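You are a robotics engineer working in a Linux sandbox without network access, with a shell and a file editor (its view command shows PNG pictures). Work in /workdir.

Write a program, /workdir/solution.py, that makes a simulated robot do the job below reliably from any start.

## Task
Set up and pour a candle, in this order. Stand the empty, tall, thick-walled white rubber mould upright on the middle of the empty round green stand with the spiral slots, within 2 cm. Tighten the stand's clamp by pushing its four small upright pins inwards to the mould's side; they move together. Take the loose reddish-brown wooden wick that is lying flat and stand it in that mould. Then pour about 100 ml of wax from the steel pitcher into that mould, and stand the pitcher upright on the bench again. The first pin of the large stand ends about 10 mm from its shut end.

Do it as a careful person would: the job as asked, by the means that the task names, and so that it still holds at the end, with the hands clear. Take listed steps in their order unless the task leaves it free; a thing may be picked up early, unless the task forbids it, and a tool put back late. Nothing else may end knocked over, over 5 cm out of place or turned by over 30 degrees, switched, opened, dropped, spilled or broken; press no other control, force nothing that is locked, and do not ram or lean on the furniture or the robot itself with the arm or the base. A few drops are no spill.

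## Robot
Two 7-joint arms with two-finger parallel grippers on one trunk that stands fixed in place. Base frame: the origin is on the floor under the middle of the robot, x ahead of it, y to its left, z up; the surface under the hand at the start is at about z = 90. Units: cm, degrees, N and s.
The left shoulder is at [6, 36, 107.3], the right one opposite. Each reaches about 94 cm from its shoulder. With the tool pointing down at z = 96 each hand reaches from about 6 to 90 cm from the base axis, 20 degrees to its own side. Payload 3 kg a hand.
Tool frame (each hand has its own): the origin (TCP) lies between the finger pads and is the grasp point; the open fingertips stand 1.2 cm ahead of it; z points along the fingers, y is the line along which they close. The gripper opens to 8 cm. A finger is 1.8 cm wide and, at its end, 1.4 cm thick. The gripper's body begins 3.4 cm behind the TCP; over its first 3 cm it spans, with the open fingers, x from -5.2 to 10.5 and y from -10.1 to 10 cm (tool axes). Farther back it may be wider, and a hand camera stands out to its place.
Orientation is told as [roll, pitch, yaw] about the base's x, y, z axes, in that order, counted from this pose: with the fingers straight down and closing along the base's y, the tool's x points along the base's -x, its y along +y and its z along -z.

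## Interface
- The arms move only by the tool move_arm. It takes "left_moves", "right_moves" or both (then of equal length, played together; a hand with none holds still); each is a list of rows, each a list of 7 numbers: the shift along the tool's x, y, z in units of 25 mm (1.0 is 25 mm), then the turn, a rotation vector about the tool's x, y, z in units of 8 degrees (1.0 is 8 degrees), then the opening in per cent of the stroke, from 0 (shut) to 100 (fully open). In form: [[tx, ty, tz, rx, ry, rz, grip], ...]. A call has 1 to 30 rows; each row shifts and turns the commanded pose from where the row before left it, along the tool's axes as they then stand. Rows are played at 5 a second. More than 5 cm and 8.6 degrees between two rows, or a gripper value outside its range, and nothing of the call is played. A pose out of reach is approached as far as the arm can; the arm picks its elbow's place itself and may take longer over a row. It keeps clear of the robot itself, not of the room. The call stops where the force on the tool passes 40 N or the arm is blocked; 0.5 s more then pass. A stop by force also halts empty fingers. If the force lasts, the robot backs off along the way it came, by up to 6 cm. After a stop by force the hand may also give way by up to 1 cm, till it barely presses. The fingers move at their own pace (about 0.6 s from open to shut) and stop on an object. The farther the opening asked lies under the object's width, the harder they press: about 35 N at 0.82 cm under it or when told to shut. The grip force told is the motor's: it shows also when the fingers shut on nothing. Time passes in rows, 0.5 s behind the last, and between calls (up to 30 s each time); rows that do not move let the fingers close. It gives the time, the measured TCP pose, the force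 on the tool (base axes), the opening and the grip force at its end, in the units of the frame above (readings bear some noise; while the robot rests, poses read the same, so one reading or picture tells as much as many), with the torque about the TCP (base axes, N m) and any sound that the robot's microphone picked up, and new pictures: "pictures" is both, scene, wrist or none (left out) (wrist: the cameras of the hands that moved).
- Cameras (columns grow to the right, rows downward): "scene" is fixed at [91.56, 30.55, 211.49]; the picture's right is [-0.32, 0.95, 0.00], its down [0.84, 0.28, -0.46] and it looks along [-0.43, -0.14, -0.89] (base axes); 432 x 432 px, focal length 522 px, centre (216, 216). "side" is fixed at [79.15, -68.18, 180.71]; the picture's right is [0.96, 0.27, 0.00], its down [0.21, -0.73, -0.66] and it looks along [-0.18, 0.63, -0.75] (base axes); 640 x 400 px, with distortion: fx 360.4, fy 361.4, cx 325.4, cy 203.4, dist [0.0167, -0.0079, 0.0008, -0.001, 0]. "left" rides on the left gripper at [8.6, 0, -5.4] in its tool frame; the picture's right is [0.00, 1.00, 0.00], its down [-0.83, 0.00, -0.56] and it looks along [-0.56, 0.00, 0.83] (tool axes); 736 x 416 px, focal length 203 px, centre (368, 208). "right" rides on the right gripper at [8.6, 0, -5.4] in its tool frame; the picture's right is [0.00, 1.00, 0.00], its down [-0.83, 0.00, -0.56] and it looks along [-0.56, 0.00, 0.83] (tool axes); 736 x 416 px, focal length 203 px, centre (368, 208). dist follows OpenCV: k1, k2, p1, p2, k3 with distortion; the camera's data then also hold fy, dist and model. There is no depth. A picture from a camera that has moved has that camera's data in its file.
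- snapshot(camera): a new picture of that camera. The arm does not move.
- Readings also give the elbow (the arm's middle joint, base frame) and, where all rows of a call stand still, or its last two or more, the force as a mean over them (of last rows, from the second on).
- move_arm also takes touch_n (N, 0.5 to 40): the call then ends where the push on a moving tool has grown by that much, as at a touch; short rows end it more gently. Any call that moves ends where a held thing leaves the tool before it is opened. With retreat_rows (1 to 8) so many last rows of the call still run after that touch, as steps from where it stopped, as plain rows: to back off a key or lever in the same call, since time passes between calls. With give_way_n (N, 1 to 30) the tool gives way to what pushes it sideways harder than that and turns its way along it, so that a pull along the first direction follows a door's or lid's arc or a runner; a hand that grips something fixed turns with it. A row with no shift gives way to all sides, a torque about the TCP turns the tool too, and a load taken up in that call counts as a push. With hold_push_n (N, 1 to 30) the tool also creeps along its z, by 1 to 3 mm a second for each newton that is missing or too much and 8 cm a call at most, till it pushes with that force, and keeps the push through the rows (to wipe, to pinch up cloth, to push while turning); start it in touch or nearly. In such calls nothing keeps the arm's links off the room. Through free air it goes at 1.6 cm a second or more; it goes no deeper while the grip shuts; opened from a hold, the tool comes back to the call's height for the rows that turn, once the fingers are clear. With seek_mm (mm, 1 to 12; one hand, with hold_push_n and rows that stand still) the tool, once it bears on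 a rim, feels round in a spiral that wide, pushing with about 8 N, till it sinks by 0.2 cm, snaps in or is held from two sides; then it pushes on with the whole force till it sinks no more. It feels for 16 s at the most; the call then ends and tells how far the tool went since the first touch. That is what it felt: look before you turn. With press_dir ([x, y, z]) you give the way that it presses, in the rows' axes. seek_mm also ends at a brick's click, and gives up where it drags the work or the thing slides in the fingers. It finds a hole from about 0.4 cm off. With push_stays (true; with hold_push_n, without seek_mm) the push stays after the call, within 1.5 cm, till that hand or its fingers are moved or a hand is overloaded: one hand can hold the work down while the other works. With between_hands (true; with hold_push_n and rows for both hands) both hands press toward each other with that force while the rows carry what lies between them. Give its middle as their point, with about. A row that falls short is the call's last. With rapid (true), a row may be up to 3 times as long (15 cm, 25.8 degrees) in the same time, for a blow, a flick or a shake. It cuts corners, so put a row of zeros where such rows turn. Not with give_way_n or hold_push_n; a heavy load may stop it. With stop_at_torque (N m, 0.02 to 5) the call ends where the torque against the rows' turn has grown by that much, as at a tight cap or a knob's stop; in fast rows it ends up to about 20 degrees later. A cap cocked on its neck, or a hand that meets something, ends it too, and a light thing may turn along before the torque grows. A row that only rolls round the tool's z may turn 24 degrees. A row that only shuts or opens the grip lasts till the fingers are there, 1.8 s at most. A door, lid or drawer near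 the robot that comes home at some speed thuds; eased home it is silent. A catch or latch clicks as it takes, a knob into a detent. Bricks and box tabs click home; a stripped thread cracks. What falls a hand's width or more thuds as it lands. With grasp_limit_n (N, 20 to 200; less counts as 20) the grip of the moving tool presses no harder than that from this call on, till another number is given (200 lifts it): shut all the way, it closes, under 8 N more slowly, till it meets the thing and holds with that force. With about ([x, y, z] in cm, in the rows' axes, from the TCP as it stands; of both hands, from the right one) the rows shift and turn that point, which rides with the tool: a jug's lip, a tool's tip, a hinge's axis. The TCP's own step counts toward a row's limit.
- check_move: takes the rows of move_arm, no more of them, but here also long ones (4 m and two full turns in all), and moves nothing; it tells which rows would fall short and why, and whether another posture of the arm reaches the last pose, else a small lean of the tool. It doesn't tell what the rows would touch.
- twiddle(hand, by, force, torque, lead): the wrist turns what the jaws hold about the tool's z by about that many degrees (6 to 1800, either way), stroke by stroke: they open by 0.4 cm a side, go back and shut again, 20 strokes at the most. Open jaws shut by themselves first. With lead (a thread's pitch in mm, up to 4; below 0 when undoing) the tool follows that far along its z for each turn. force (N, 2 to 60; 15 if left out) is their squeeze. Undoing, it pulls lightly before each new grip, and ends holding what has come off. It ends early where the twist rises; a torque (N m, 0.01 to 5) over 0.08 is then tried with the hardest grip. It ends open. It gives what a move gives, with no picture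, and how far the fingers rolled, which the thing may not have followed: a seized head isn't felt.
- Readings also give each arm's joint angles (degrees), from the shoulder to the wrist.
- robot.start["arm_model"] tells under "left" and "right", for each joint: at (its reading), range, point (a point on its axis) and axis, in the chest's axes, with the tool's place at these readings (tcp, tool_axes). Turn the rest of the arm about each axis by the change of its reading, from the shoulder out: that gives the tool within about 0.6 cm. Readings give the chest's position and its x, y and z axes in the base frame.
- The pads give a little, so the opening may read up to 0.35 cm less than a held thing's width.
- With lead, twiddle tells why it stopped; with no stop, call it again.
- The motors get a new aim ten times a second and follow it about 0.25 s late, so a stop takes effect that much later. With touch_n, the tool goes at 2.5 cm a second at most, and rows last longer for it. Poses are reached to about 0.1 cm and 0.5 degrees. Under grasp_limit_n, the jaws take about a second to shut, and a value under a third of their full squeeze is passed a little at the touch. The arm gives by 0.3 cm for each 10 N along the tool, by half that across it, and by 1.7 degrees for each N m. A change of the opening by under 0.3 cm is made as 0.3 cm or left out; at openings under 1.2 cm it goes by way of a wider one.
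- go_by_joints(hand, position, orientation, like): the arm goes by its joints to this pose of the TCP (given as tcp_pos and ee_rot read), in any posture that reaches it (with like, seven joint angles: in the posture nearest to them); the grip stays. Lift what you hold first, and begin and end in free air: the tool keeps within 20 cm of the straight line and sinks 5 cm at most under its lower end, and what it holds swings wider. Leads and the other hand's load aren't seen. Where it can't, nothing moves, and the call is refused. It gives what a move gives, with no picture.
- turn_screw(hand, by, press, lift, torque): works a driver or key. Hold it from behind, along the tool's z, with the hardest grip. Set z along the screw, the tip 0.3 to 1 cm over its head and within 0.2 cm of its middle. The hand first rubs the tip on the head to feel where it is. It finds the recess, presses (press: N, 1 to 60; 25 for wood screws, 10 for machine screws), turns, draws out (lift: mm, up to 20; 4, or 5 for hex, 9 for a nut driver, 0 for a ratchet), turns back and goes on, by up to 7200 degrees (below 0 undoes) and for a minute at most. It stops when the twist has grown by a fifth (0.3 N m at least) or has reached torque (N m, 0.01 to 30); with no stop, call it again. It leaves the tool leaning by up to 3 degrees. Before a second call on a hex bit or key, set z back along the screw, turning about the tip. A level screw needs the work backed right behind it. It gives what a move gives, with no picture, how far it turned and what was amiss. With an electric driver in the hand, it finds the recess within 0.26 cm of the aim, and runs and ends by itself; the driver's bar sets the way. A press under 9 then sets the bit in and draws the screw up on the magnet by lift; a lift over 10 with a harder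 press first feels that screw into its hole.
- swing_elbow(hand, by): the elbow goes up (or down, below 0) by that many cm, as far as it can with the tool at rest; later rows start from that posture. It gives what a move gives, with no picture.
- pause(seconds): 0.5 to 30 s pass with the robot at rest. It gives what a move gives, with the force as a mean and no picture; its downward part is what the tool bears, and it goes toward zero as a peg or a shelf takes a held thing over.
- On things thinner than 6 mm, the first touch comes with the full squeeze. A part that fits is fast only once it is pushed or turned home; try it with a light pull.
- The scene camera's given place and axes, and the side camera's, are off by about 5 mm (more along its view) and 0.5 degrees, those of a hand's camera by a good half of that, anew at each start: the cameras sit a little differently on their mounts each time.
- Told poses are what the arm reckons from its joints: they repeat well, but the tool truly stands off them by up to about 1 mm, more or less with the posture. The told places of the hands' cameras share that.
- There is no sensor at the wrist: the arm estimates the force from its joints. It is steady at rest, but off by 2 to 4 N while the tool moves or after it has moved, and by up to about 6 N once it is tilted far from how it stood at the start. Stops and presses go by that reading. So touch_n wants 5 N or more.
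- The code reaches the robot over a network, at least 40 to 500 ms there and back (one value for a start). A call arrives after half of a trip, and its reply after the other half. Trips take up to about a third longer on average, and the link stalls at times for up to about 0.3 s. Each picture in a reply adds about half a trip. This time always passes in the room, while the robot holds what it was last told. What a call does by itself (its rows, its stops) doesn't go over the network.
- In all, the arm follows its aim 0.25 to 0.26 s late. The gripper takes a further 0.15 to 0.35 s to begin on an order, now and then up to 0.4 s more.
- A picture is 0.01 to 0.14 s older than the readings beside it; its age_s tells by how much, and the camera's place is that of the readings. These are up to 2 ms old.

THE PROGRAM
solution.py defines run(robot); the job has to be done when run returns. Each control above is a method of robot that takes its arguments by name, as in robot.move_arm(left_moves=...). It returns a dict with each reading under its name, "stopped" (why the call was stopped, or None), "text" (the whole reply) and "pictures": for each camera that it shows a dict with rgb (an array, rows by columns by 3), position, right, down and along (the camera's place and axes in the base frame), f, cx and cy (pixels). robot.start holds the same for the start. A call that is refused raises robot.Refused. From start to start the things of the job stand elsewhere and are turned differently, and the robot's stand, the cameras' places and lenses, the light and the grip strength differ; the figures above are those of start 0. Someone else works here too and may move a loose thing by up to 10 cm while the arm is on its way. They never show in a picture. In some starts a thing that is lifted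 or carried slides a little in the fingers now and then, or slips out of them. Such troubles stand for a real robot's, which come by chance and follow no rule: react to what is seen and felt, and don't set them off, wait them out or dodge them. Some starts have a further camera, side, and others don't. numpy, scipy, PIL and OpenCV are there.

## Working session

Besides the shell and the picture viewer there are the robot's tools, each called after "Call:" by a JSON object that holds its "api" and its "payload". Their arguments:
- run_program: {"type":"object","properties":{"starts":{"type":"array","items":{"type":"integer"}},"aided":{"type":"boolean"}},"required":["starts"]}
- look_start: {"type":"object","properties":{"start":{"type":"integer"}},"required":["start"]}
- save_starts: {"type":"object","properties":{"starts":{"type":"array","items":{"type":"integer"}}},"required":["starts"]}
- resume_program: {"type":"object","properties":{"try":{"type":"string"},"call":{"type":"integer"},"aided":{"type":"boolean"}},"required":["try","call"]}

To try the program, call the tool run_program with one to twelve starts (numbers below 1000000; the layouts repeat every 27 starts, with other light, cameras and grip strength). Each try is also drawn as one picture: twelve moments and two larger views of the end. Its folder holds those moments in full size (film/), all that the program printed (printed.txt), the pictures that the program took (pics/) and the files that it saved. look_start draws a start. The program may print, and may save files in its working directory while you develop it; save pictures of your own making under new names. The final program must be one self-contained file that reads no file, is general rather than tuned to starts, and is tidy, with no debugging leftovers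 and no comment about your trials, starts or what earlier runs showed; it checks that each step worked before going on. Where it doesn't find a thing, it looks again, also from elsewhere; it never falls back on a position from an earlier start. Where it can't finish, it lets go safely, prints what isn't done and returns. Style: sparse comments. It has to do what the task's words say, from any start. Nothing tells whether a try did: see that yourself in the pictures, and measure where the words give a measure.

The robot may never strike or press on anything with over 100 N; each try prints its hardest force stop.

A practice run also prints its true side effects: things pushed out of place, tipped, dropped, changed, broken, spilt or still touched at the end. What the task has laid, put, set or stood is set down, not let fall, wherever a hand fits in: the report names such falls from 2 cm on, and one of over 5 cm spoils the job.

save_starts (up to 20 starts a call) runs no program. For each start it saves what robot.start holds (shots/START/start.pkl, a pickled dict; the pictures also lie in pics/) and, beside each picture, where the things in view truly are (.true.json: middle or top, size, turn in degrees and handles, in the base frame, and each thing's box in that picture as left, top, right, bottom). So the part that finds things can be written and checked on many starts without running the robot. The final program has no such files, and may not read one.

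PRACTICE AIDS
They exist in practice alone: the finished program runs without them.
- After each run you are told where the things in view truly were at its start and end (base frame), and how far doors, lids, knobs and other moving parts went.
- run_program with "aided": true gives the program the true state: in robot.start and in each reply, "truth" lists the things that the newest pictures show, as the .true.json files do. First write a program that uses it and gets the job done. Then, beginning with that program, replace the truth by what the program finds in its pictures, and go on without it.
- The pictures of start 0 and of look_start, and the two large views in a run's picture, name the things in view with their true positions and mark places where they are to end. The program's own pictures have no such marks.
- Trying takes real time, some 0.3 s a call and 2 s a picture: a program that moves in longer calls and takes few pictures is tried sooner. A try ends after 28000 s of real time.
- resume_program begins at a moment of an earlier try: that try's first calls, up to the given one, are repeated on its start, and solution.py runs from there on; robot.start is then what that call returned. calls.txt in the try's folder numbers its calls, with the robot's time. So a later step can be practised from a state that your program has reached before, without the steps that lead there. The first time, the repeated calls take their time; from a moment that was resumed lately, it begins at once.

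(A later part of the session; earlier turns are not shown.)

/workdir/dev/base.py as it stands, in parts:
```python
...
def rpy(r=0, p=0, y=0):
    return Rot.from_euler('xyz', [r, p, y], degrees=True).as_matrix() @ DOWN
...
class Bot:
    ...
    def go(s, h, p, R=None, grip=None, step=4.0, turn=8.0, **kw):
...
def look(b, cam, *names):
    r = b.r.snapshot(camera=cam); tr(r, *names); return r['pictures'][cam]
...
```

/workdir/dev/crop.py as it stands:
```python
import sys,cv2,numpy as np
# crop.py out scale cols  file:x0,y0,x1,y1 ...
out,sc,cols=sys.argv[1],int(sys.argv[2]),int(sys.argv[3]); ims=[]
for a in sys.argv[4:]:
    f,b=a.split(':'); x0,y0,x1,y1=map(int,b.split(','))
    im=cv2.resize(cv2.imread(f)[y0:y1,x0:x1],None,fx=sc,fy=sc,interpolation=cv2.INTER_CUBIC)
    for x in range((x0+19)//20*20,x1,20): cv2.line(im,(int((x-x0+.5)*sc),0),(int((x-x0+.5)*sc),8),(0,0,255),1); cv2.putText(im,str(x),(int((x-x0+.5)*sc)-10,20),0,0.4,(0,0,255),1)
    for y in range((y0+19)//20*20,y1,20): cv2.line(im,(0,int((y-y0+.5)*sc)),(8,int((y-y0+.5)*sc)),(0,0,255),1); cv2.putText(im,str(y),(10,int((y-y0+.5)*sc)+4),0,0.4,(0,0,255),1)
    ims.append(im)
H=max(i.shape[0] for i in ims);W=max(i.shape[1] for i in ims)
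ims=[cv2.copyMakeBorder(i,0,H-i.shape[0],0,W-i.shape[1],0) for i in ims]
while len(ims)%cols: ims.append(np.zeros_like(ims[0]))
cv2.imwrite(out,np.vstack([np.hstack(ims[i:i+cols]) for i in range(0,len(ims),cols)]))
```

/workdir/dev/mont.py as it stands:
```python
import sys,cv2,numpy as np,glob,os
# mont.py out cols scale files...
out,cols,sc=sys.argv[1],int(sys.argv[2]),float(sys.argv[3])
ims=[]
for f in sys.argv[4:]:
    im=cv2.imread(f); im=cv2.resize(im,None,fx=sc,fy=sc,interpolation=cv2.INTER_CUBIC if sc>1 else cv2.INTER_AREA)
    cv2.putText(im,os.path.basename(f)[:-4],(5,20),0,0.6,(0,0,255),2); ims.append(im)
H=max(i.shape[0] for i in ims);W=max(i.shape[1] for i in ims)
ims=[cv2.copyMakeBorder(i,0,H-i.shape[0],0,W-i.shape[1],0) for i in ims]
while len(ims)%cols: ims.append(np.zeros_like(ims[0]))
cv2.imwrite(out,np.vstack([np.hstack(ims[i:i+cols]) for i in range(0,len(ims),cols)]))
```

```bash
cd /workdir; D=$(ls -d runs/* | tail -1); cut -c1-300 $D/printed.txt; tail -3 $D/calls.txt;  python3 dev/mont.py view/a.png 2 1 $(ls $D/pics/*.png | tail -8)
```

```text
go right t 51.2 [ 45 -25 115] err [ 0.    0.07 -0.05] 0.54 F [0.8, 2.0, -1.1] w 0.0 [14.0, -27.5, 1.4, 134.7, 1.1, 73.2, 14.8]
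go left t 54.0 [ 42  48 112] err [-0.04 -0.04  0.05] 0.37 F [1.3, 1.4, -1.2] w 6.8 [7.2, -34.9, -21.9, 142.4, -12.9, 70.7, -87.0]
go left t 57.0 [ 40.13  49.83 107.1 ] err [-0.01  0.07  0.03] 0.25 F [1.4, 1.0, -0.3] w 6.8 [22.7, -42.1, -40.2, 148.3, -27.5, 68.9, -163.6]
go left t 61.1 [40.13 49.83 99.1 ] err [-0.02 -0.04 -0.02] 0.44 F [-2.1, 1.5, -0.1] w 6.8 [23.5, -35.2, -46.8, 155.6, -30.9, 54.7, -163.1]
   T {'name': 'steel pouring pitcher', 'centre': [41.4, 45.1, 96.0], 'yaw': -75.0, 'tilt': 0, 'foot_top_z': [90.0, 102.0], 'handles': [[39.7, 51.5, 97.5]]}
jaws left 4.49 34.7 [-1.2, 0.0, -0.7] None
   T {'name': 'steel pouring pitcher', 'centre': [41.4, 45.2, 96.0], 'yaw': -75.0, 'tilt': 1, 'foot_top_z': [90.0, 102.1], 'handles': [[39.7, 51.6, 97.5]]}
go left t 65.5 [ 40.13  49.83 102.1 ] err [-0.06  0.03 -0.01] 0.47 F [0.2, 2.8, -6.8] w 4.49 [22.6, -38.9, -44.1, 153.6, -30.0, 59.8, -163.6]
   T {'name': 'steel pouring pitcher', 'centre': [41.3, 45.2, 99.1], 'yaw': -76.0, 'tilt': 1, 'foot_top_z': [92.9, 105.3], 'handles': [[39.7, 51.7, 100.4]]}
go left t 69.9 [ 42  30 112] err [0.06 0.02 0.05] 0.46 F [0.3, 2.8, -5.5] w 4.49 [16.8, -34.9, -6.4, 144.4, -3.6, 70.4, -67.6]
   T {'name': 'steel pouring pitcher', 'centre': [46.7, 30.8, 108.8], 'yaw': 9.0, 'tilt': 1, 'foot_top_z': [102.7, 114.9], 'handles': [[40.1, 29.8, 110.4]]}
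go left t 74.3 [ 50.    -3.25 109.1 ] err [ 0.18  0.05 -0.23] 0.41 F [2.4, 2.8, -5.3] w 4.49 [20.1, 7.0, 22.5, 107.8, -3.0, 65.5, 43.9]
   T {'name': 'steel pouring pitcher', 'centre': [50.1, 1.5, 105.6], 'yaw': 89.0, 'tilt': 1, 'foot_top_z': [99.5, 111.7], 'handles': [[50.1, -5.1, 107.2]]}
go left t 76.1 [ 50.    -3.52 113.4 ] err [ 0.11 -0.05  0.08] 0.71 F [0.5, 1.9, -6.9] w 4.49 [16.6, -0.8, 21.4, 113.8, 19.2, 56.5, 29.1]
go left t 78.0 [ 50.    -2.29 113.52] err [ 0.02  0.04 -0.08] 0.41 F [1.1, -0.6, -4.7] w 4.49 [16.2, -6.0, 17.7, 123.6, 48.0, 48.3, 5.3]
go left t 79.8 [ 50.    -0.49 112.21] err [ 0.04 -0.06  0.04] 0.37 F [-1.2, 0.1, -3.0] w 4.49 [16.3, -7.0, 13.5, 129.2, 71.2, 50.6, -15.5]
   T {'name': 'steel pouring pitcher', 'centre': [50.0, -0.4, 106.5], 'yaw': 89.0, 'tilt': 56, 'foot_top_z': [97.2, 115.8], 'handles': [[49.9, -3.0, 112.8]]}
180 70 every row is in reach
180 50 every row is in reach
150 60 every row is in reach
0 -20 right hand would fall short: row 3 (row 3: the arm would meet the other arm; short by 10.0 cm and 0.0 degrees; no clear posture reaches the last pose from here)
0 0 right hand would fall short: row 3 (row 3: the arm would meet the other arm; short by 11.7 cm and 0.0 degrees; no clear posture reaches the last pose from here)
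72 80.6 s check_move
73 80.7 s check_move
74 80.8 s check_move
```

View /workdir/view/a.png

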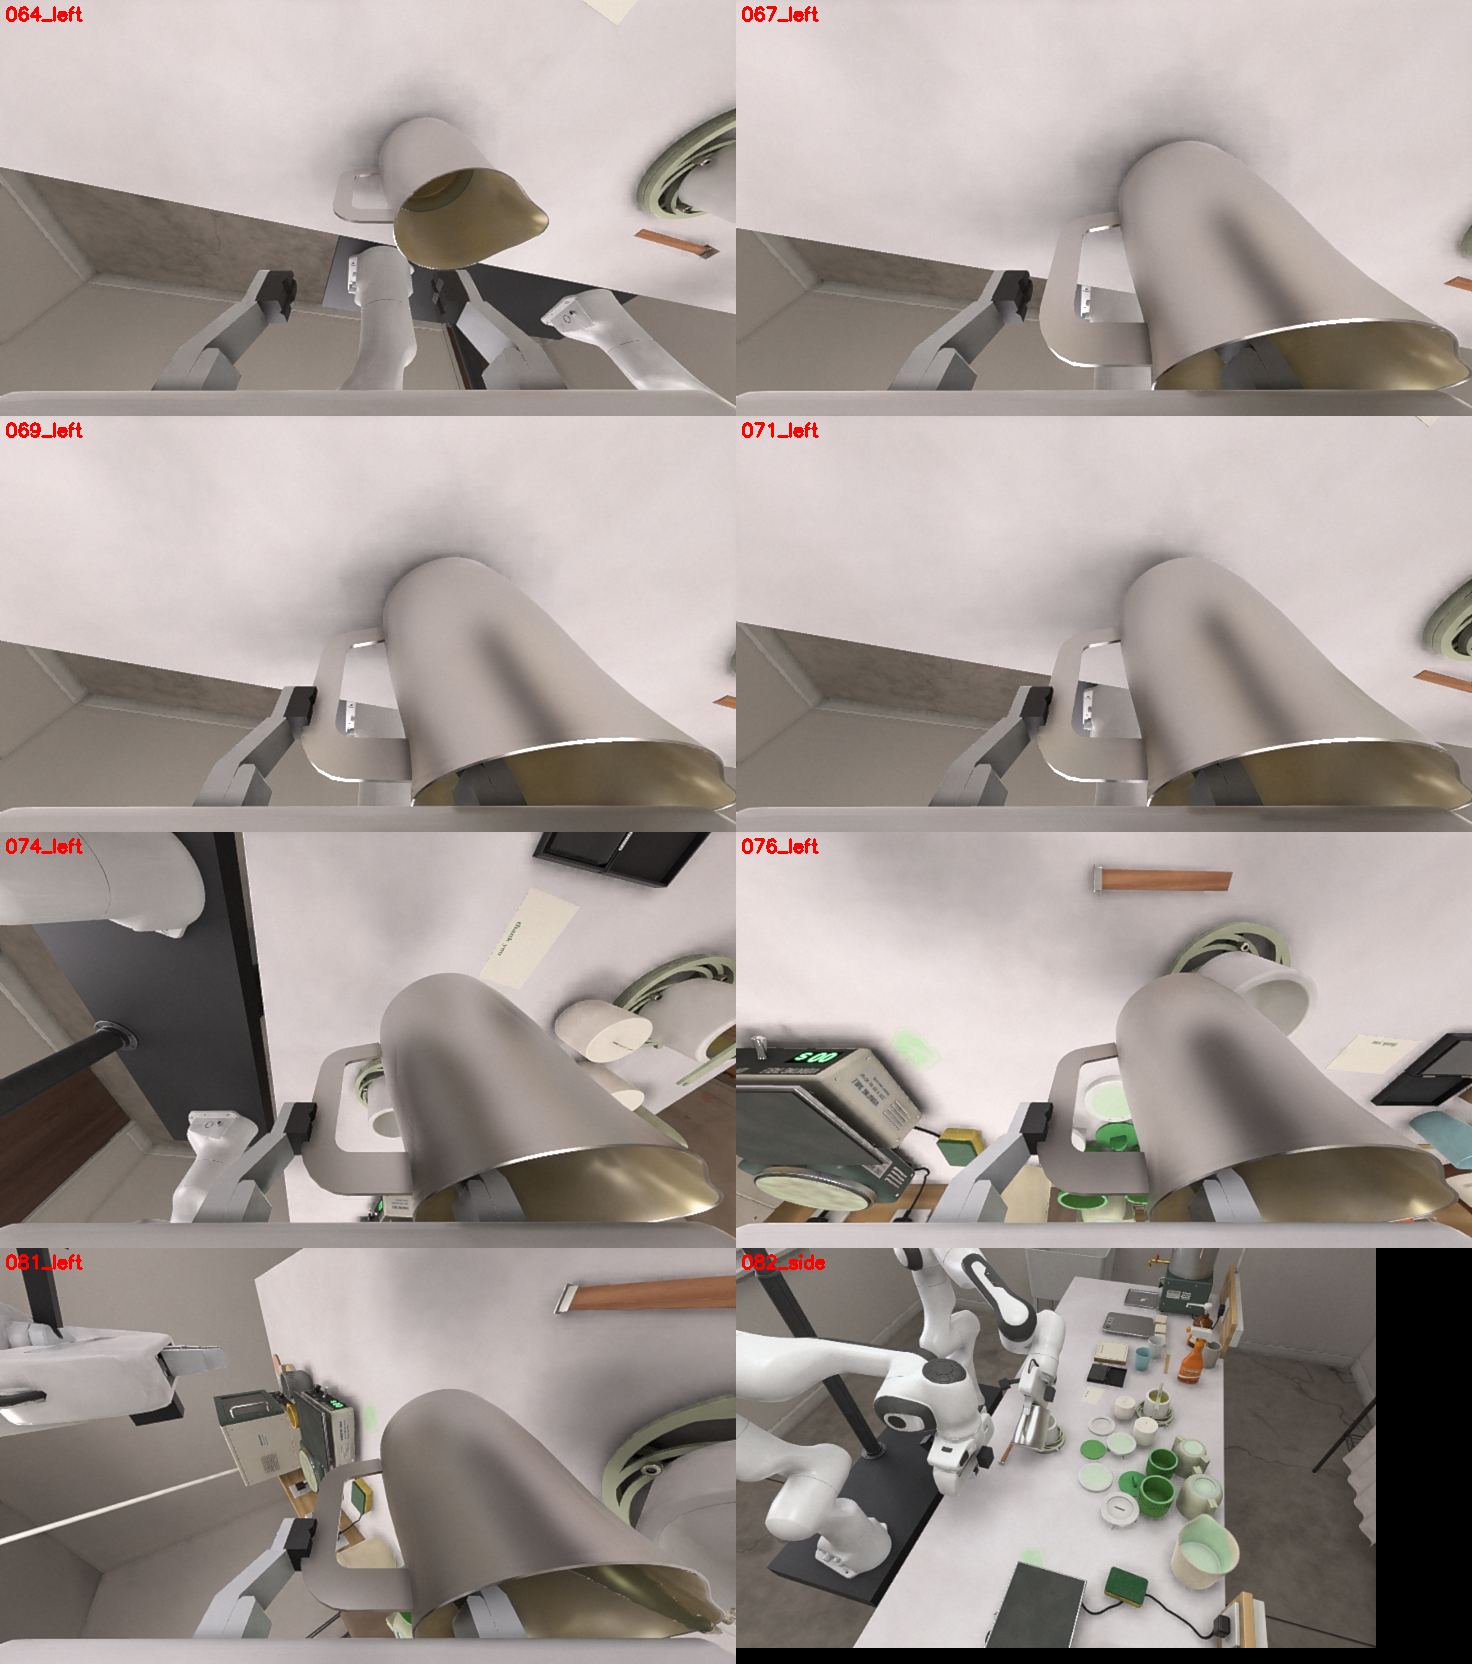

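```bash
cd /workdir; sed -n 60,70p runs/008_start0/calls.txt; cat dev/base.py > solution.py; cat >> solution.py <<'E'
def pitch_pose(tip, psi, th, side):
    P = Rot.from_euler('ZY', [psi, th], degrees=True).as_matrix()
    return tip + P @ (np.array([-6.3, 0, 9.1]) - [5.75, 0, 12]), P @ rpy(0, 0, side)
def run(robot):
    b = Bot(robot); b.grip['left'] = 0
    S = np.array([50, 10.8, 0])
    tip = S + [0, -2, 104]
    b.go('right', [42, -15, 115], rpy(0, 0, 90))
    b.go('right', [38, -5, 115], rpy(0, 30, 170))
    R = rpy(0, 60, 180); cam = S + [-13, 2, 110]
    b.go('right', cam - R @ [8.6, 0, -5.4], R); look(b, 'right', 'pitcher', 'spare candle')
    for th in (45, 50, 54, 58, 62, 66, 70):
        b.go('left', *pitch_pose(tip, 90, th, -90), step=2, turn=1); look(b, 'right', 'pitcher')
        robot.pause(seconds=2); look(b, 'right')
    b.go('left', *pitch_pose(tip, 90, 45, -90), step=2, turn=4); look(b, 'right', 'pitcher', 'spare candle'); look(b, 'side')
E
```

```text
60 65.6 s snapshot
61 69.9 s move_arm
62 70.0 s snapshot
63 74.3 s move_arm
64 74.4 s snapshot
65 76.1 s move_arm
66 78.0 s move_arm
67 79.8 s move_arm
68 79.9 s snapshot
69 80.1 s snapshot
70 80.3 s check_move
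```

Call:
{"api": "resume_program", "payload": {"try": "runs/008_start0", "call": 66, "aided": true}}

```text
start 0: the program ran to its end; ended at 119 s after 35 calls; force stops 2, the hardest at 40 N; side effects: pitcher tipped; pitcher is still touched; picture: runs/009_start0/film.png
truly, at the start (base frame, cm): spare candle mould middle [60.6, -15.2, 93.5], turned 174.0 degrees; large centring stand top [50.0, 10.0, 91.5], turned -95.0 degrees; first pin of the large stand middle [50.0, 4.3, 91.9], slid to -0.5 (shut -0.6, open 1.9); spare wooden wick middle [40.0, 2.4, 90.4], turned 0.0 degrees; steel pouring pitcher middle [41.4, 45.1, 96.0], turned -75.0 degrees; bench casting area top [68.5, 10.0, 90.0], turned -90.0 degrees; thank-you card middle [60.5, 37.5, 90.0], turned -96.0 degrees; third pin of the large stand middle [50.0, 15.6, 91.9], slid to -0.5 (shut -0.6, open 1.9); small candle middle [73.8, 29.7, 93.3], turned 10.0 degrees; small flat lid mould middle [67.3, 22.0, 90.5], turned -90.0 degrees; second pin of the large stand middle [55.6, 9.9, 91.9], slid to -0.5 (shut -0.6, open 1.9); large stand spiral plate middle [50.0, 9.9, 91.2], turned to -14.0 degrees (shut -14.0, open 51.0); ink pad middle [59.9, 50.5, 90.7], turned -90.0 degrees; fourth pin of the large stand middle [44.4, 10.0, 91.9], slid to -0.5 (shut -0.6, open 1.9); large centring stand middle [50.0, 10.0, 90.4], turned -90.0 degrees; wick bar middle [84.5, 33.4, 98.7], turned -91.0 degrees
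truly, at the end (base frame, cm): spare candle mould middle [50.0, 10.8, 95.0], turned -164.0 degrees; large centring stand top [50.1, 10.9, 91.5], turned -73.0 degrees; spare wooden wick middle [40.0, 2.4, 90.4], turned 0.0 degrees; steel pouring pitcher middle [50.0, -1.2, 104.0], turned 89.0 degrees; bench casting area top [68.5, 10.0, 90.0], turned -90.0 degrees; second pin of the large stand middle [54.9, 10.9, 91.9], slid to 0.29 (shut -0.6, open 1.9); fourth pin of the large stand middle [45.2, 10.9, 91.9], slid to 0.29 (shut -0.6, open 1.9); large stand spiral plate middle [50.2, 10.9, 91.2], turned to 8.2 degrees (shut -14.0, open 51.0); large centring stand middle [50.1, 10.9, 90.4], turned -90.0 degrees; third pin of the large stand middle [50.1, 15.8, 91.9], slid to 0.29 (shut -0.6, open 1.9); flat disc casting middle [70.2, -0.9, 91.2], turned -90.0 degrees; large flat lid mould middle [70.2, -0.9, 90.7], turned -90.0 degrees; flat pot lid middle [66.8, 10.5, 90.3], turned -90.0 degrees; knobbed disc casting middle [75.6, 13.2, 92.2], turned -66.0 degrees; small finned lid mould middle [75.6, 13.2, 91.7], turned -66.0 degrees; small flat lid mould middle [67.3, 22.0, 90.5], turned -90.0 degrees
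truly, parts that move: first pin of the large stand slides from -6 (shut) to 19 (open) mm: -5 at the start, -5 to 2.9 on the way, 2.9 at the end; third pin of the large stand slides from -6 (shut) to 19 (open) mm: -5 at the start, -5 to 2.9 on the way, 2.9 at the end; second pin of the large stand slides from -6 (shut) to 19 (open) mm: -5 at the start, -5 to 2.9 on the way, 2.9 at the end; large stand spiral plate turns from -14 (shut) to 51 (open) degrees: -14 at the start, -14 to 8.2 on the way, 8.2 at the end; fourth pin of the large stand slides from -6 (shut) to 19 (open) mm: -5 at the start, -5 to 2.9 on the way, 2.9 at the end; vibrating plate slides from -2 (shut) to 5 (open) mm: 0 at the start, 0 to 0 on the way, 0 at the end; ink pad lid turns from 0 (shut) to 180 (open) degrees: 180 at the start, 180 to 180 on the way, 180 at the end; vibration dial turns from 0 (shut) to 120 (open) degrees: 0 at the start, 0 to 0 on the way, 0 at the end
}
go left t 85.9 [ 50.    -1.77 110.47] err [0.05 0.15 0.06] 1.15 F [3.4, 2.8, 1.4] w 4.49 [16.6, -4.8, 16.3, 127.3, 58.9, 46.1, -4.7]
   T {'name': 'steel pouring pitcher', 'centre': [49.9, -1.1, 104.0], 'yaw': 89.0, 'tilt': 41, 'foot_top_z': [94.7, 113.2], 'handles': [[49.8, -5.2, 109.4]]}
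go left t 90.5 [ 50.    -1.17 111.37] err [-0.13 -0.1  -0.09] 0.9 F [-0.6, -1.0, -4.4] w 4.49 [16.7, -6.1, 15.4, 128.4, 64.7, 47.1, -10.9]
   T {'name': 'steel pouring pitcher', 'centre': [49.9, -1.3, 104.7], 'yaw': 87.0, 'tilt': 45, 'foot_top_z': [95.2, 114.1], 'handles': [[49.6, -4.9, 110.4]]}
go left t 95.2 [ 50.    -0.63 112.04] err [0.1  0.03 0.05] 0.37 F [0.5, -0.6, -3.9] w 4.49 [16.2, -6.9, 14.0, 129.1, 69.6, 49.5, -14.2]
   T {'name': 'steel pouring pitcher', 'centre': [50.0, -1.1, 105.5], 'yaw': 88.0, 'tilt': 49, 'foot_top_z': [96.1, 115.0], 'handles': [[49.8, -4.3, 111.5]]}
go left t 99.9 [ 5.0000e+01 -4.0000e-02  1.1268e+02] err [-0.06 -0.06 -0.02] 0.22 F [0.4, -0.8, -4.5] w 4.49 [16.0, -7.8, 12.8, 130.1, 74.8, 52.0, -18.8]
   T {'name': 'steel pouring pitcher', 'centre': [49.9, -1.1, 106.2], 'yaw': 87.0, 'tilt': 53, 'foot_top_z': [96.7, 115.6], 'handles': [[49.7, -3.8, 112.4]]}
go left t 104.3 [ 50.     0.58 113.28] err [0.08 0.02 0.03] 0.14 F [-0.9, -1.2, -6.4] w 4.49 [15.5, -8.3, 11.4, 130.8, 78.5, 54.8, -21.9]
   T {'name': 'steel pouring pitcher', 'centre': [50.0, -0.8, 106.9], 'yaw': 87.0, 'tilt': 57, 'foot_top_z': [97.5, 116.2], 'handles': [[49.8, -3.1, 113.2]]}
go left t 108.9 [ 50.     1.25 113.83] err [-0.01 -0.02 -0.08] 0.5 F [-0.5, -0.5, -5.4] w 4.49 [15.0, -8.6, 9.9, 131.7, 82.1, 58.3, -25.1]
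   T {'name': 'steel pouring pitcher', 'centre': [49.9, -0.6, 107.5], 'yaw': 87.0, 'tilt': 61, 'foot_top_z': [98.2, 116.7], 'handles': [[49.7, -2.5, 114.0]]}
go left t 113.6 [ 50.     1.95 114.33] err [-0.02  0.04  0.07] 0.32 F [-0.6, -0.4, -4.1] w 4.46 [14.6, -9.4, 8.7, 133.0, 85.9, 60.8, -28.4]
   T {'name': 'steel pouring pitcher', 'centre': [49.9, -0.3, 108.2], 'yaw': 86.0, 'tilt': 65, 'foot_top_z': [99.1, 117.4], 'handles': [[49.7, -1.7, 114.9]]}
go left t 118.6 [ 50.    -1.77 110.47] err [0.14 0.12 0.09] 0.86 F [2.5, 5.8, -1.4] w 4.46 [16.8, -4.8, 16.2, 127.3, 59.5, 46.0, -5.7]
   T {'name': 'spare candle mould', 'centre': [50.0, 10.8, 95.0], 'yaw': -164.0, 'tilt': 0, 'foot_top_z': [91.5, 98.5]}
   T {'name': 'steel pouring pitcher', 'centre': [50.0, -1.2, 104.0], 'yaw': 89.0, 'tilt': 41, 'foot_top_z': [94.7, 113.3], 'handles': [[49.8, -5.2, 109.5]]}
```

```bash
cd /workdir; D=$(ls -d runs/* | tail -1); cut -c1-200 $D/printed.txt; tail -3 $D/calls.txt;  python3 dev/crop.py view/a.png 1 4 $(for f in $(ls $D/pics/*_right.png | tail -16); do echo $f:150,0,550,400; done)
```

```text
go right t 81.6 [ 42 -15 115] err [-0.07  0.01  0.01] 0.65 F [0.2, 0.6, -1.3] w 0.0 [35.8, -25.7, -4.5, 133.1, -2.5, 72.7, -57.9]
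STOP stopped in row 5 (left hand): the force on the tool passed its limit at 40 N (the readings are from after the stop); the commanded pose is now the measured one
go right t 83.2 [ 38  -5 115] err [ 2.98 -7.41 -0.03] 60.8 F [-1.1, 1.7, -0.9] w 0.0 [39.3, -26.4, -1.5, 134.6, -10.1, 69.4, -70.7]
STOP stopped in row 3 (right hand): the force on the tool passed its limit at 40 N (the readings are from after the stop); the commanded pose is now the measured one
go right t 84.3 [37.38 12.8  99.85] err [  3.26 -22.8   13.6 ] 74.16 F [-1.1, 0.4, -2.5] w 0.99 [40.3, -24.7, 1.7, 136.1, -14.4, 65.3, -70.2]
   T {'name': 'spare candle mould', 'centre': [50.0, 10.8, 95.0], 'yaw': -164.0, 'tilt': 0, 'foot_top_z': [91.5, 98.5]}
   T {'name': 'steel pouring pitcher', 'centre': [50.1, -0.9, 106.9], 'yaw': 88.0, 'tilt': 37, 'foot_top_z': [97.7, 116.1], 'handles': [[50.0, -5.3, 112.1]]}
go left t 85.9 [ 50.    -1.77 110.47] err [0.05 0.15 0.06] 1.15 F [3.4, 2.8, 1.4] w 4.49 [16.6, -4.8, 16.3, 127.3, 58.9, 46.1, -4.7]
   T {'name': 'steel pouring pitcher', 'centre': [49.9, -1.1, 104.0], 'yaw': 89.0, 'tilt': 41, 'foot_top_z': [94.7, 113.2], 'handles': [[49.8, -5.2, 109.4]]}
go left t 90.5 [ 50.    -1.17 111.37] err [-0.13 -0.1  -0.09] 0.9 F [-0.6, -1.0, -4.4] w 4.49 [16.7, -6.1, 15.4, 128.4, 64.7, 47.1, -10.9]
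   T {'name': 'steel pouring pitcher', 'centre': [49.9, -1.3, 104.7], 'yaw': 87.0, 'tilt': 45, 'foot_top_z': [95.2, 114.1], 'handles': [[49.6, -4.9, 110.4]]}
go left t 95.2 [ 50.    -0.63 112.04] err [0.1  0.03 0.05] 0.37 F [0.5, -0.6, -3.9] w 4.49 [16.2, -6.9, 14.0, 129.1, 69.6, 49.5, -14.2]
   T {'name': 'steel pouring pitcher', 'centre': [50.0, -1.1, 105.5], 'yaw': 88.0, 'tilt': 49, 'foot_top_z': [96.1, 115.0], 'handles': [[49.8, -4.3, 111.5]]}
go left t 99.9 [ 5.0000e+01 -4.0000e-02  1.1268e+02] err [-0.06 -0.06 -0.02] 0.22 F [0.4, -0.8, -4.5] w 4.49 [16.0, -7.8, 12.8, 130.1, 74.8, 52.0, -18.8]
   T {'name': 'steel pouring pitcher', 'centre': [49.9, -1.1, 106.2], 'yaw': 87.0, 'tilt': 53, 'foot_top_z': [96.7, 115.6], 'handles': [[49.7, -3.8, 112.4]]}
go left t 104.3 [ 50.     0.58 113.28] err [0.08 0.02 0.03] 0.14 F [-0.9, -1.2, -6.4] w 4.49 [15.5, -8.3, 11.4, 130.8, 78.5, 54.8, -21.9]
   T {'name': 'steel pouring pitcher', 'centre': [50.0, -0.8, 106.9], 'yaw': 87.0, 'tilt': 57, 'foot_top_z': [97.5, 116.2], 'handles': [[49.8, -3.1, 113.2]]}
go left t 108.9 [ 50.     1.25 113.83] err [-0.01 -0.02 -0.08] 0.5 F [-0.5, -0.5, -5.4] w 4.49 [15.0, -8.6, 9.9, 131.7, 82.1, 58.3, -25.1]
   T {'name': 'steel pouring pitcher', 'centre': [49.9, -0.6, 107.5], 'yaw': 87.0, 'tilt': 61, 'foot_top_z': [98.2, 116.7], 'handles': [[49.7, -2.5, 114.0]]}
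go left t 113.6 [ 50.     1.95 114.33] err [-0.02  0.04  0.07] 0.32 F [-0.6, -0.4, -4.1] w 4.46 [14.6, -9.4, 8.7, 133.0, 85.9, 60.8, -28.4]
   T {'name': 'steel pouring pitcher', 'centre': [49.9, -0.3, 108.2], 'yaw': 86.0, 'tilt': 65, 'foot_top_z': [99.1, 117.4], 'handles': [[49.7, -1.7, 114.9]]}
go left t 118.6 [ 50.    -1.77 110.47] err [0.14 0.12 0.09] 0.86 F [2.5, 5.8, -1.4] w 4.46 [16.8, -4.8, 16.2, 127.3, 59.5, 46.0, -5.7]
   T {'name': 'spare candle mould', 'centre': [50.0, 10.8, 95.0], 'yaw': -164.0, 'tilt': 0, 'foot_top_z': [91.5, 98.5]}
   T {'name': 'steel pouring pitcher', 'centre': [50.0, -1.2, 104.0], 'yaw': 89.0, 'tilt': 41, 'foot_top_z': [94.7, 113.3], 'handles': [[49.8, -5.2, 109.5]]}
99 118.6 s move_arm
100 118.8 s snapshot
101 119.0 s snapshot
```

View /workdir/view/a.png

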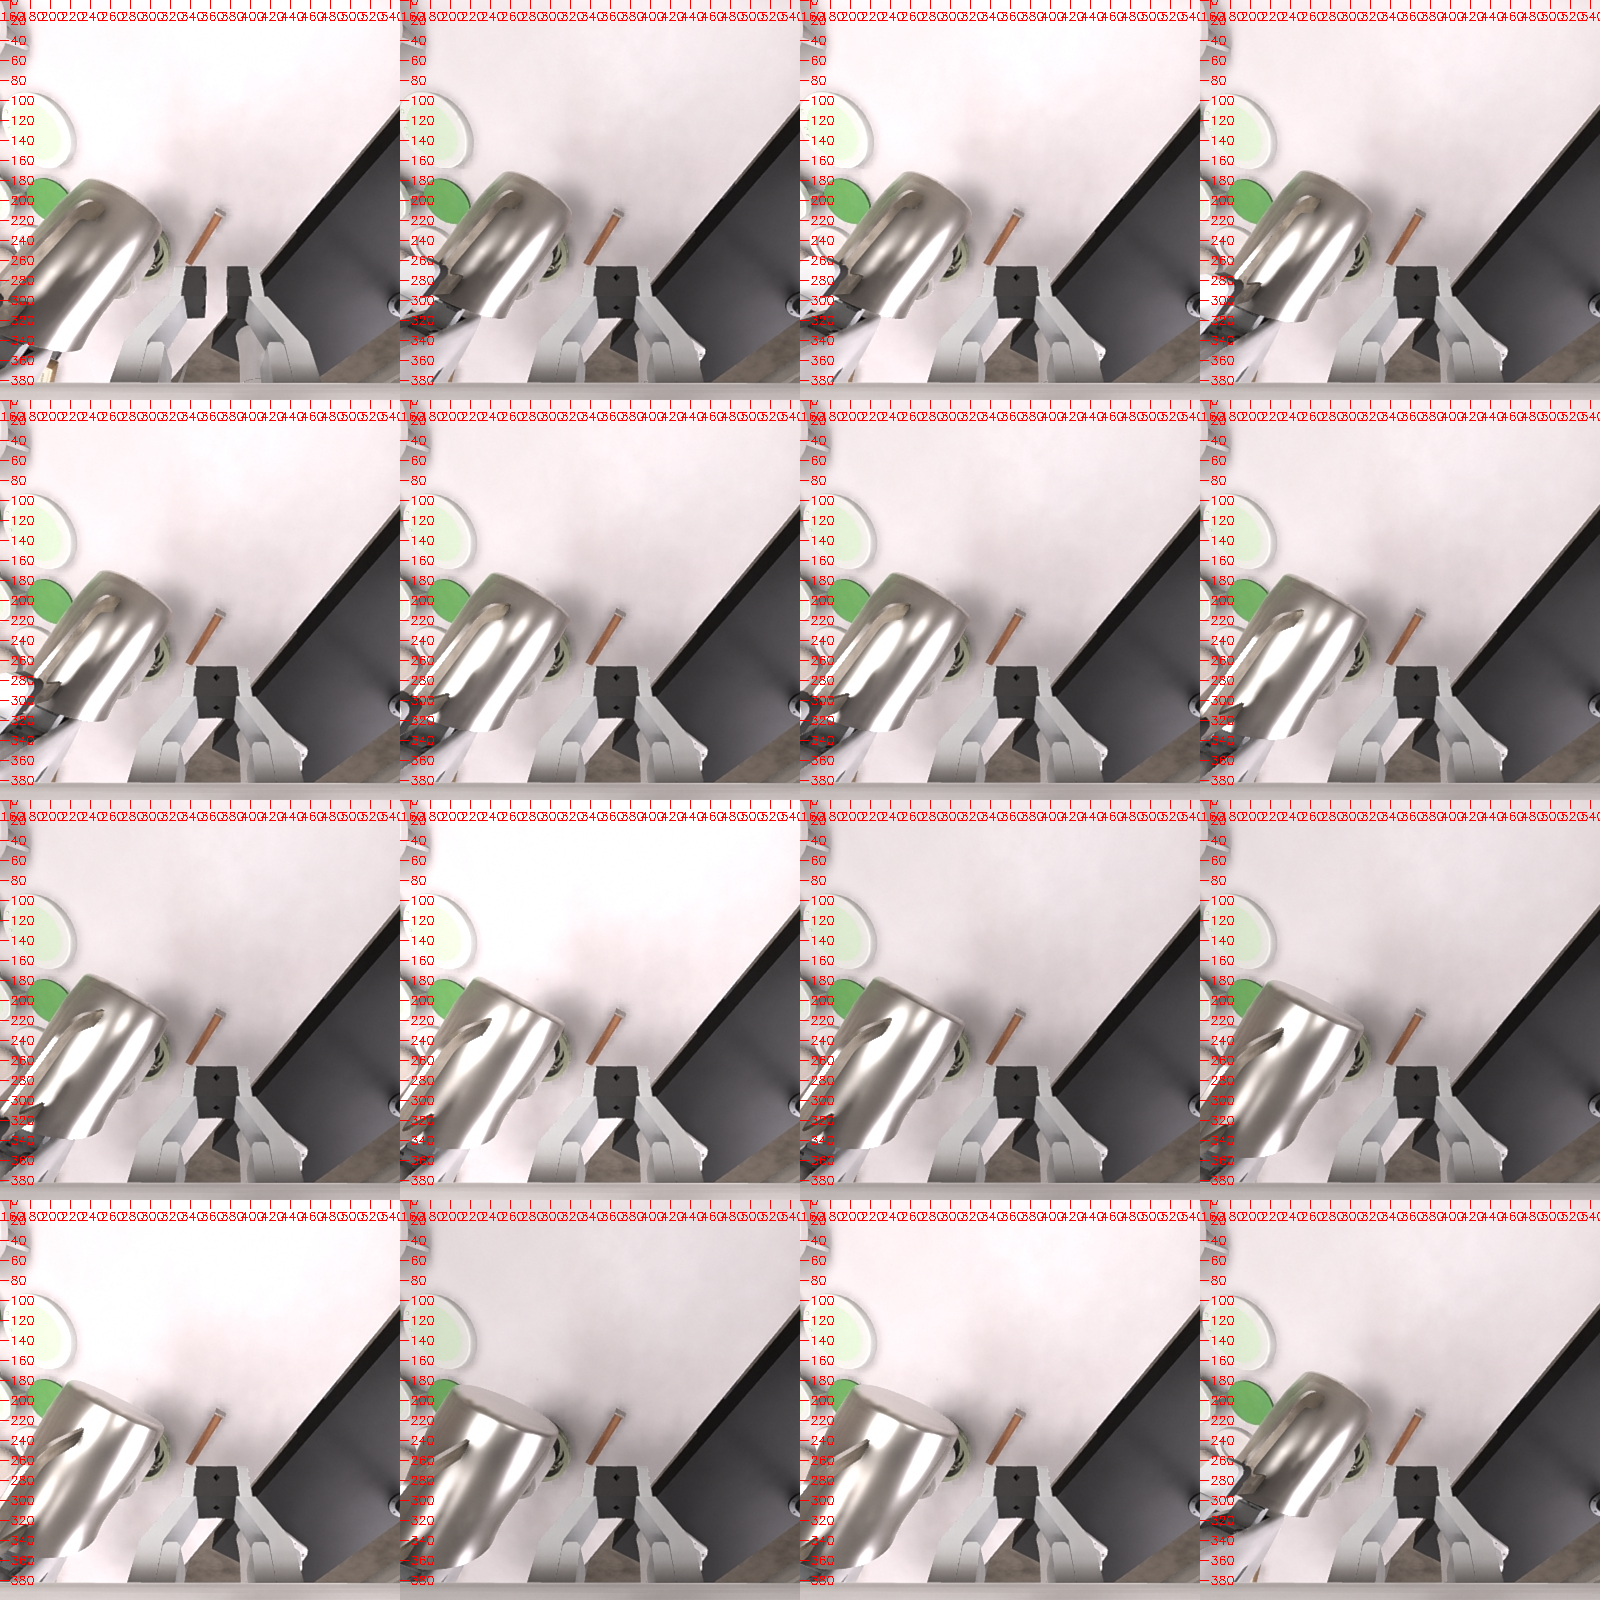

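```bash
cd /workdir; cat dev/base.py > solution.py; cat >> solution.py <<'E'
def pitch_pose(tip, psi, th, side):
    P = Rot.from_euler('ZY', [psi, th], degrees=True).as_matrix()
    return tip + P @ (np.array([-6.3, 0, 9.1]) - [5.75, 0, 12]), P @ rpy(0, 0, side)
def run(robot):
    b = Bot(robot); b.grip['left'] = 0
    S = np.array([50, 10.8, 0])
    b.go('right', [42, -15, 115], rpy(0, 0, 90))
    b.go('right', [38, -5, 112], rpy(0, 30, 170))
    R = rpy(0, 60, 180); cam = S + [-13, 1, 110]
    b.go('right', cam - R @ [8.6, 0, -5.4], R); look(b, 'right', 'pitcher', 'spare candle')
    b.go('left', [52, 35, 118], rpy(0, 0, -80), step=2, turn=5)
    b.go('left', [56, 15, 120], rpy(0, 0, 0), step=2, turn=5)
    tip = S + [0, -2, 120]
    b.go('left', *pitch_pose(tip, 90, 0, -90), step=2, turn=5); look(b, 'right', 'pitcher')
    b.go('left', *pitch_pose(tip - [0, 0, 8], 90, 20, -90), step=2, turn=4)
    b.go('left', *pitch_pose(tip - [0, 0, 12], 90, 40, -90), step=2, turn=4)
    tip[2] = 104
    for th in (48, 52, 56, 60, 64, 68, 72):
        b.go('left', *pitch_pose(tip, 90, th, -90), step=2, turn=1); look(b, 'right', 'pitcher')
        robot.pause(seconds=2); look(b, 'right')
    b.go('left', *pitch_pose(tip, 90, 55, -90), step=2, turn=4); look(b, 'right', 'pitcher', 'spare candle'); look(b, 'side')
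E
```

```text
(no output)
```

Call:
{"api": "resume_program", "payload": {"try": "runs/008_start0", "call": 60, "aided": true}}

```text
start 0: the program ran to its end; ended at 123 s after 41 calls; force stops 0; side effects: pitcher tipped; pitcher is still touched; picture: runs/010_start0/film.png
truly, at the start (base frame, cm): spare candle mould middle [60.6, -15.2, 93.5], turned 174.0 degrees; large centring stand top [50.0, 10.0, 91.5], turned -95.0 degrees; first pin of the large stand middle [50.0, 4.3, 91.9], slid to -0.5 (shut -0.6, open 1.9); spare wooden wick middle [40.0, 2.4, 90.4], turned 0.0 degrees; steel pouring pitcher middle [41.4, 45.1, 96.0], turned -75.0 degrees; bench casting area top [68.5, 10.0, 90.0], turned -90.0 degrees; thank-you card middle [60.5, 37.5, 90.0], turned -96.0 degrees; third pin of the large stand middle [50.0, 15.6, 91.9], slid to -0.5 (shut -0.6, open 1.9); small candle middle [73.8, 29.7, 93.3], turned 10.0 degrees; small flat lid mould middle [67.3, 22.0, 90.5], turned -90.0 degrees; second pin of the large stand middle [55.6, 9.9, 91.9], slid to -0.5 (shut -0.6, open 1.9); large stand spiral plate middle [50.0, 9.9, 91.2], turned to -14.0 degrees (shut -14.0, open 51.0); ink pad middle [59.9, 50.5, 90.7], turned -90.0 degrees; fourth pin of the large stand middle [44.4, 10.0, 91.9], slid to -0.5 (shut -0.6, open 1.9); large centring stand middle [50.0, 10.0, 90.4], turned -90.0 degrees; wick bar middle [84.5, 33.4, 98.7], turned -91.0 degrees
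truly, at the end (base frame, cm): spare candle mould middle [50.0, 10.8, 95.0], turned -164.0 degrees; first pin of the large stand middle [50.1, 6.1, 91.9], slid to 0.29 (shut -0.6, open 1.9); spare wooden wick middle [40.0, 2.4, 90.4], turned 0.0 degrees; steel pouring pitcher middle [50.0, -0.4, 106.4], turned 88.0 degrees; bench casting area top [68.5, 10.0, 90.0], turned -90.0 degrees; fourth pin of the large stand middle [45.2, 10.9, 91.9], slid to 0.29 (shut -0.6, open 1.9); large stand spiral plate middle [50.2, 10.9, 91.2], turned to 8.2 degrees (shut -14.0, open 51.0); third pin of the large stand middle [50.1, 15.8, 91.9], slid to 0.29 (shut -0.6, open 1.9); large centring stand middle [50.1, 10.9, 90.4], turned -90.0 degrees; flat disc casting middle [70.2, -0.9, 91.2], turned -90.0 degrees; large flat lid mould middle [70.2, -0.9, 90.7], turned -90.0 degrees; flat pot lid middle [66.8, 10.5, 90.3], turned -90.0 degrees; small flat lid mould middle [67.3, 22.0, 90.5], turned -90.0 degrees; knobbed disc casting middle [75.6, 13.2, 92.2], turned -66.0 degrees; small finned lid mould middle [75.6, 13.2, 91.7], turned -66.0 degrees; thank-you card middle [60.5, 37.5, 90.0], turned -96.0 degrees
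truly, parts that move: first pin of the large stand slides from -6 (shut) to 19 (open) mm: -5 at the start, -5 to 2.9 on the way, 2.9 at the end; third pin of the large stand slides from -6 (shut) to 19 (open) mm: -5 at the start, -5 to 2.9 on the way, 2.9 at the end; second pin of the large stand slides from -6 (shut) to 19 (open) mm: -5 at the start, -5 to 2.9 on the way, 2.9 at the end; large stand spiral plate turns from -14 (shut) to 51 (open) degrees: -14 at the start, -14 to 8.2 on the way, 8.2 at the end; fourth pin of the large stand slides from -6 (shut) to 19 (open) mm: -5 at the start, -5 to 2.9 on the way, 2.9 at the end; vibrating plate slides from -2 (shut) to 5 (open) mm: 0 at the start, 0 to 0 on the way, 0 at the end; ink pad lid turns from 0 (shut) to 180 (open) degrees: 180 at the start, 180 to 180 on the way, 180 at the end; vibration dial turns from 0 (shut) to 120 (open) degrees: 0 at the start, 0 to 0 on the way, 0 at the end
5.9]
go left t 90.6 [ 50.    -1.42 111.01] err [ 0.   -0.04 -0.  ] 0.24 F [-0.1, -1.1, -3.2] w 4.49 [27.4, -5.3, 5.4, 127.9, 61.4, 45.9, -8.0]
   T {'name': 'steel pouring pitcher', 'centre': [50.0, -0.7, 105.3], 'yaw': 89.0, 'tilt': 48, 'foot_top_z': [96.0, 114.7], 'handles': [[49.9, -4.0, 111.3]]}
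go left t 95.3 [ 50.    -0.9  111.71] err [ 0.06  0.05 -0.07] 0.5 F [0.4, -0.4, -3.7] w 4.49 [27.1, -6.3, 4.3, 129.0, 67.3, 47.5, -12.7]
   T {'name': 'steel pouring pitcher', 'centre': [50.0, -0.5, 105.9], 'yaw': 89.0, 'tilt': 53, 'foot_top_z': [96.6, 115.3], 'handles': [[49.9, -3.3, 112.1]]}
go left t 99.7 [ 50.    -0.34 112.37] err [-0.04 -0.08  0.07] 0.25 F [0.8, -0.9, -4.7] w 4.49 [26.7, -7.2, 3.2, 129.6, 70.9, 49.8, -15.8]
   T {'name': 'steel pouring pitcher', 'centre': [49.9, -0.4, 106.7], 'yaw': 89.0, 'tilt': 56, 'foot_top_z': [97.4, 116.0], 'handles': [[49.8, -2.8, 113.1]]}
go left t 104.3 [ 50.     0.26 112.99] err [ 0.03  0.02 -0.05] 0.37 F [-1.1, -1.7, -6.6] w 4.49 [26.3, -7.8, 1.9, 130.6, 75.9, 52.3, -20.6]
   T {'name': 'steel pouring pitcher', 'centre': [50.0, -0.2, 107.2], 'yaw': 88.0, 'tilt': 61, 'foot_top_z': [98.0, 116.5], 'handles': [[49.9, -2.1, 113.7]]}
go left t 108.7 [ 50.     0.91 113.56] err [ 0.01  0.02 -0.05] 0.22 F [-0.3, -1.0, -5.1] w 4.49 [25.8, -8.4, 0.7, 131.4, 79.5, 55.1, -23.3]
   T {'name': 'steel pouring pitcher', 'centre': [50.0, 0.1, 107.9], 'yaw': 89.0, 'tilt': 65, 'foot_top_z': [98.8, 116.9], 'handles': [[49.9, -1.4, 114.5]]}
go left t 113.4 [ 50.     1.6  114.09] err [-0.03  0.    0.05] 0.22 F [-0.8, -0.4, -3.2] w 4.49 [25.4, -9.0, -0.6, 132.4, 83.2, 58.0, -26.4]
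   T {'name': 'steel pouring pitcher', 'centre': [49.9, 0.4, 108.6], 'yaw': 88.0, 'tilt': 69, 'foot_top_z': [99.7, 117.4], 'handles': [[49.8, -0.7, 115.3]]}
go left t 118.1 [ 50.     2.32 114.56] err [ 0.01 -0.01  0.06] 0.41 F [-1.9, -0.6, -2.6] w 4.49 [24.9, -9.5, -1.8, 133.6, 87.1, 60.6, -29.7]
   T {'name': 'steel pouring pitcher', 'centre': [50.0, 0.7, 109.1], 'yaw': 88.0, 'tilt': 73, 'foot_top_z': [100.4, 117.8], 'handles': [[49.9, 0.1, 115.9]]}
go left t 122.7 [ 50.    -0.49 112.21] err [ 0.01 -0.   -0.11] 0.36 F [-1.5, 1.0, -2.7] w 4.49 [26.6, -6.8, 3.7, 129.4, 70.1, 49.3, -15.7]
   T {'name': 'spare candle mould', 'centre': [50.0, 10.8, 95.0], 'yaw': -164.0, 'tilt': 0, 'foot_top_z': [91.5, 98.5]}
   T {'name': 'steel pouring pitcher', 'centre': [50.0, -0.4, 106.4], 'yaw': 88.0, 'tilt': 56, 'foot_top_z': [97.0, 115.8], 'handles': [[49.9, -2.9, 112.7]]}
```

```bash
cd /workdir; D=$(ls -d runs/* | tail -1); cut -c1-200 $D/printed.txt | head -12; tail -3 $D/calls.txt;  python3 dev/crop.py view/a.png 2 5 $(for f in $(ls $D/pics/*_right.png | tail -15); do echo $f:290,60,450,280; done)
```

```text
go right t 68.7 [ 42 -15 115] err [ 0.   -0.02  0.04] 0.28 F [0.3, 0.4, -1.0] w 0.0 [35.5, -25.7, -4.5, 133.0, -2.2, 72.7, -58.1]
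go right t 71.5 [ 38  -5 112] err [ 0.09  0.02 -0.05] 0.22 F [0.6, 0.7, -2.7] w 0.0 [47.5, -27.1, 4.0, 144.2, -31.4, 51.7, -101.4]
go right t 73.3 [37.38 11.8  99.85] err [ 0.   -0.03 -0.02] 0.52 F [0.8, 2.8, -4.1] w 0.0 [44.5, 7.7, 24.7, 130.2, -84.0, 57.2, -50.8]
   T {'name': 'spare candle mould', 'centre': [50.0, 10.8, 95.0], 'yaw': -164.0, 'tilt': 0, 'foot_top_z': [91.5, 98.5]}
   T {'name': 'steel pouring pitcher', 'centre': [41.3, 45.2, 99.1], 'yaw': -76.0, 'tilt': 1, 'foot_top_z': [92.9, 105.3], 'handles': [[39.7, 51.7, 100.4]]}
go left t 77.8 [ 52  35 118] err [ 0.05  0.01 -0.01] 0.25 F [1.7, 2.6, -5.5] w 4.49 [20.5, -19.0, -16.7, 121.9, -5.4, 76.5, -74.3]
go left t 81.8 [ 56  15 120] err [ 0.11 -0.03 -0.09] 0.28 F [0.5, 2.9, -5.1] w 4.49 [21.1, -3.5, 1.7, 103.8, 0.0, 79.8, 22.6]
go left t 84.5 [ 50.    -3.25 117.1 ] err [0.08 0.03 0.02] 0.37 F [0.2, 1.3, -4.1] w 4.49 [30.2, 5.0, 11.9, 97.6, -0.8, 77.5, 42.6]
   T {'name': 'steel pouring pitcher', 'centre': [50.0, 1.5, 113.9], 'yaw': 90.0, 'tilt': 1, 'foot_top_z': [107.7, 120.0], 'handles': [[50.0, -5.1, 115.5]]}
go left t 86.3 [ 50.    -3.52 113.4 ] err [-0.07  0.05  0.03] 0.51 F [-0.3, 1.9, -3.0] w 4.49 [27.6, -1.3, 10.5, 114.5, 18.9, 55.8, 29.3]
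go left t 88.1 [ 50.    -2.29 113.52] err [ 0.01 -0.02  0.03] 0.3 F [-0.4, 0.0, -6.0] w 4.49 [27.1, -5.8, 7.1, 123.6, 46.9, 47.6, 5.9]
go left t 90.6 [ 50.    -1.42 111.01] err [ 0.   -0.04 -0.  ] 0.24 F [-0.1, -1.1, -3.2] w 4.49 [27.4, -5.3, 5.4, 127.9, 61.4, 45.9, -8.0]
99 122.7 s move_arm
100 122.8 s snapshot
101 123.0 s snapshot
```

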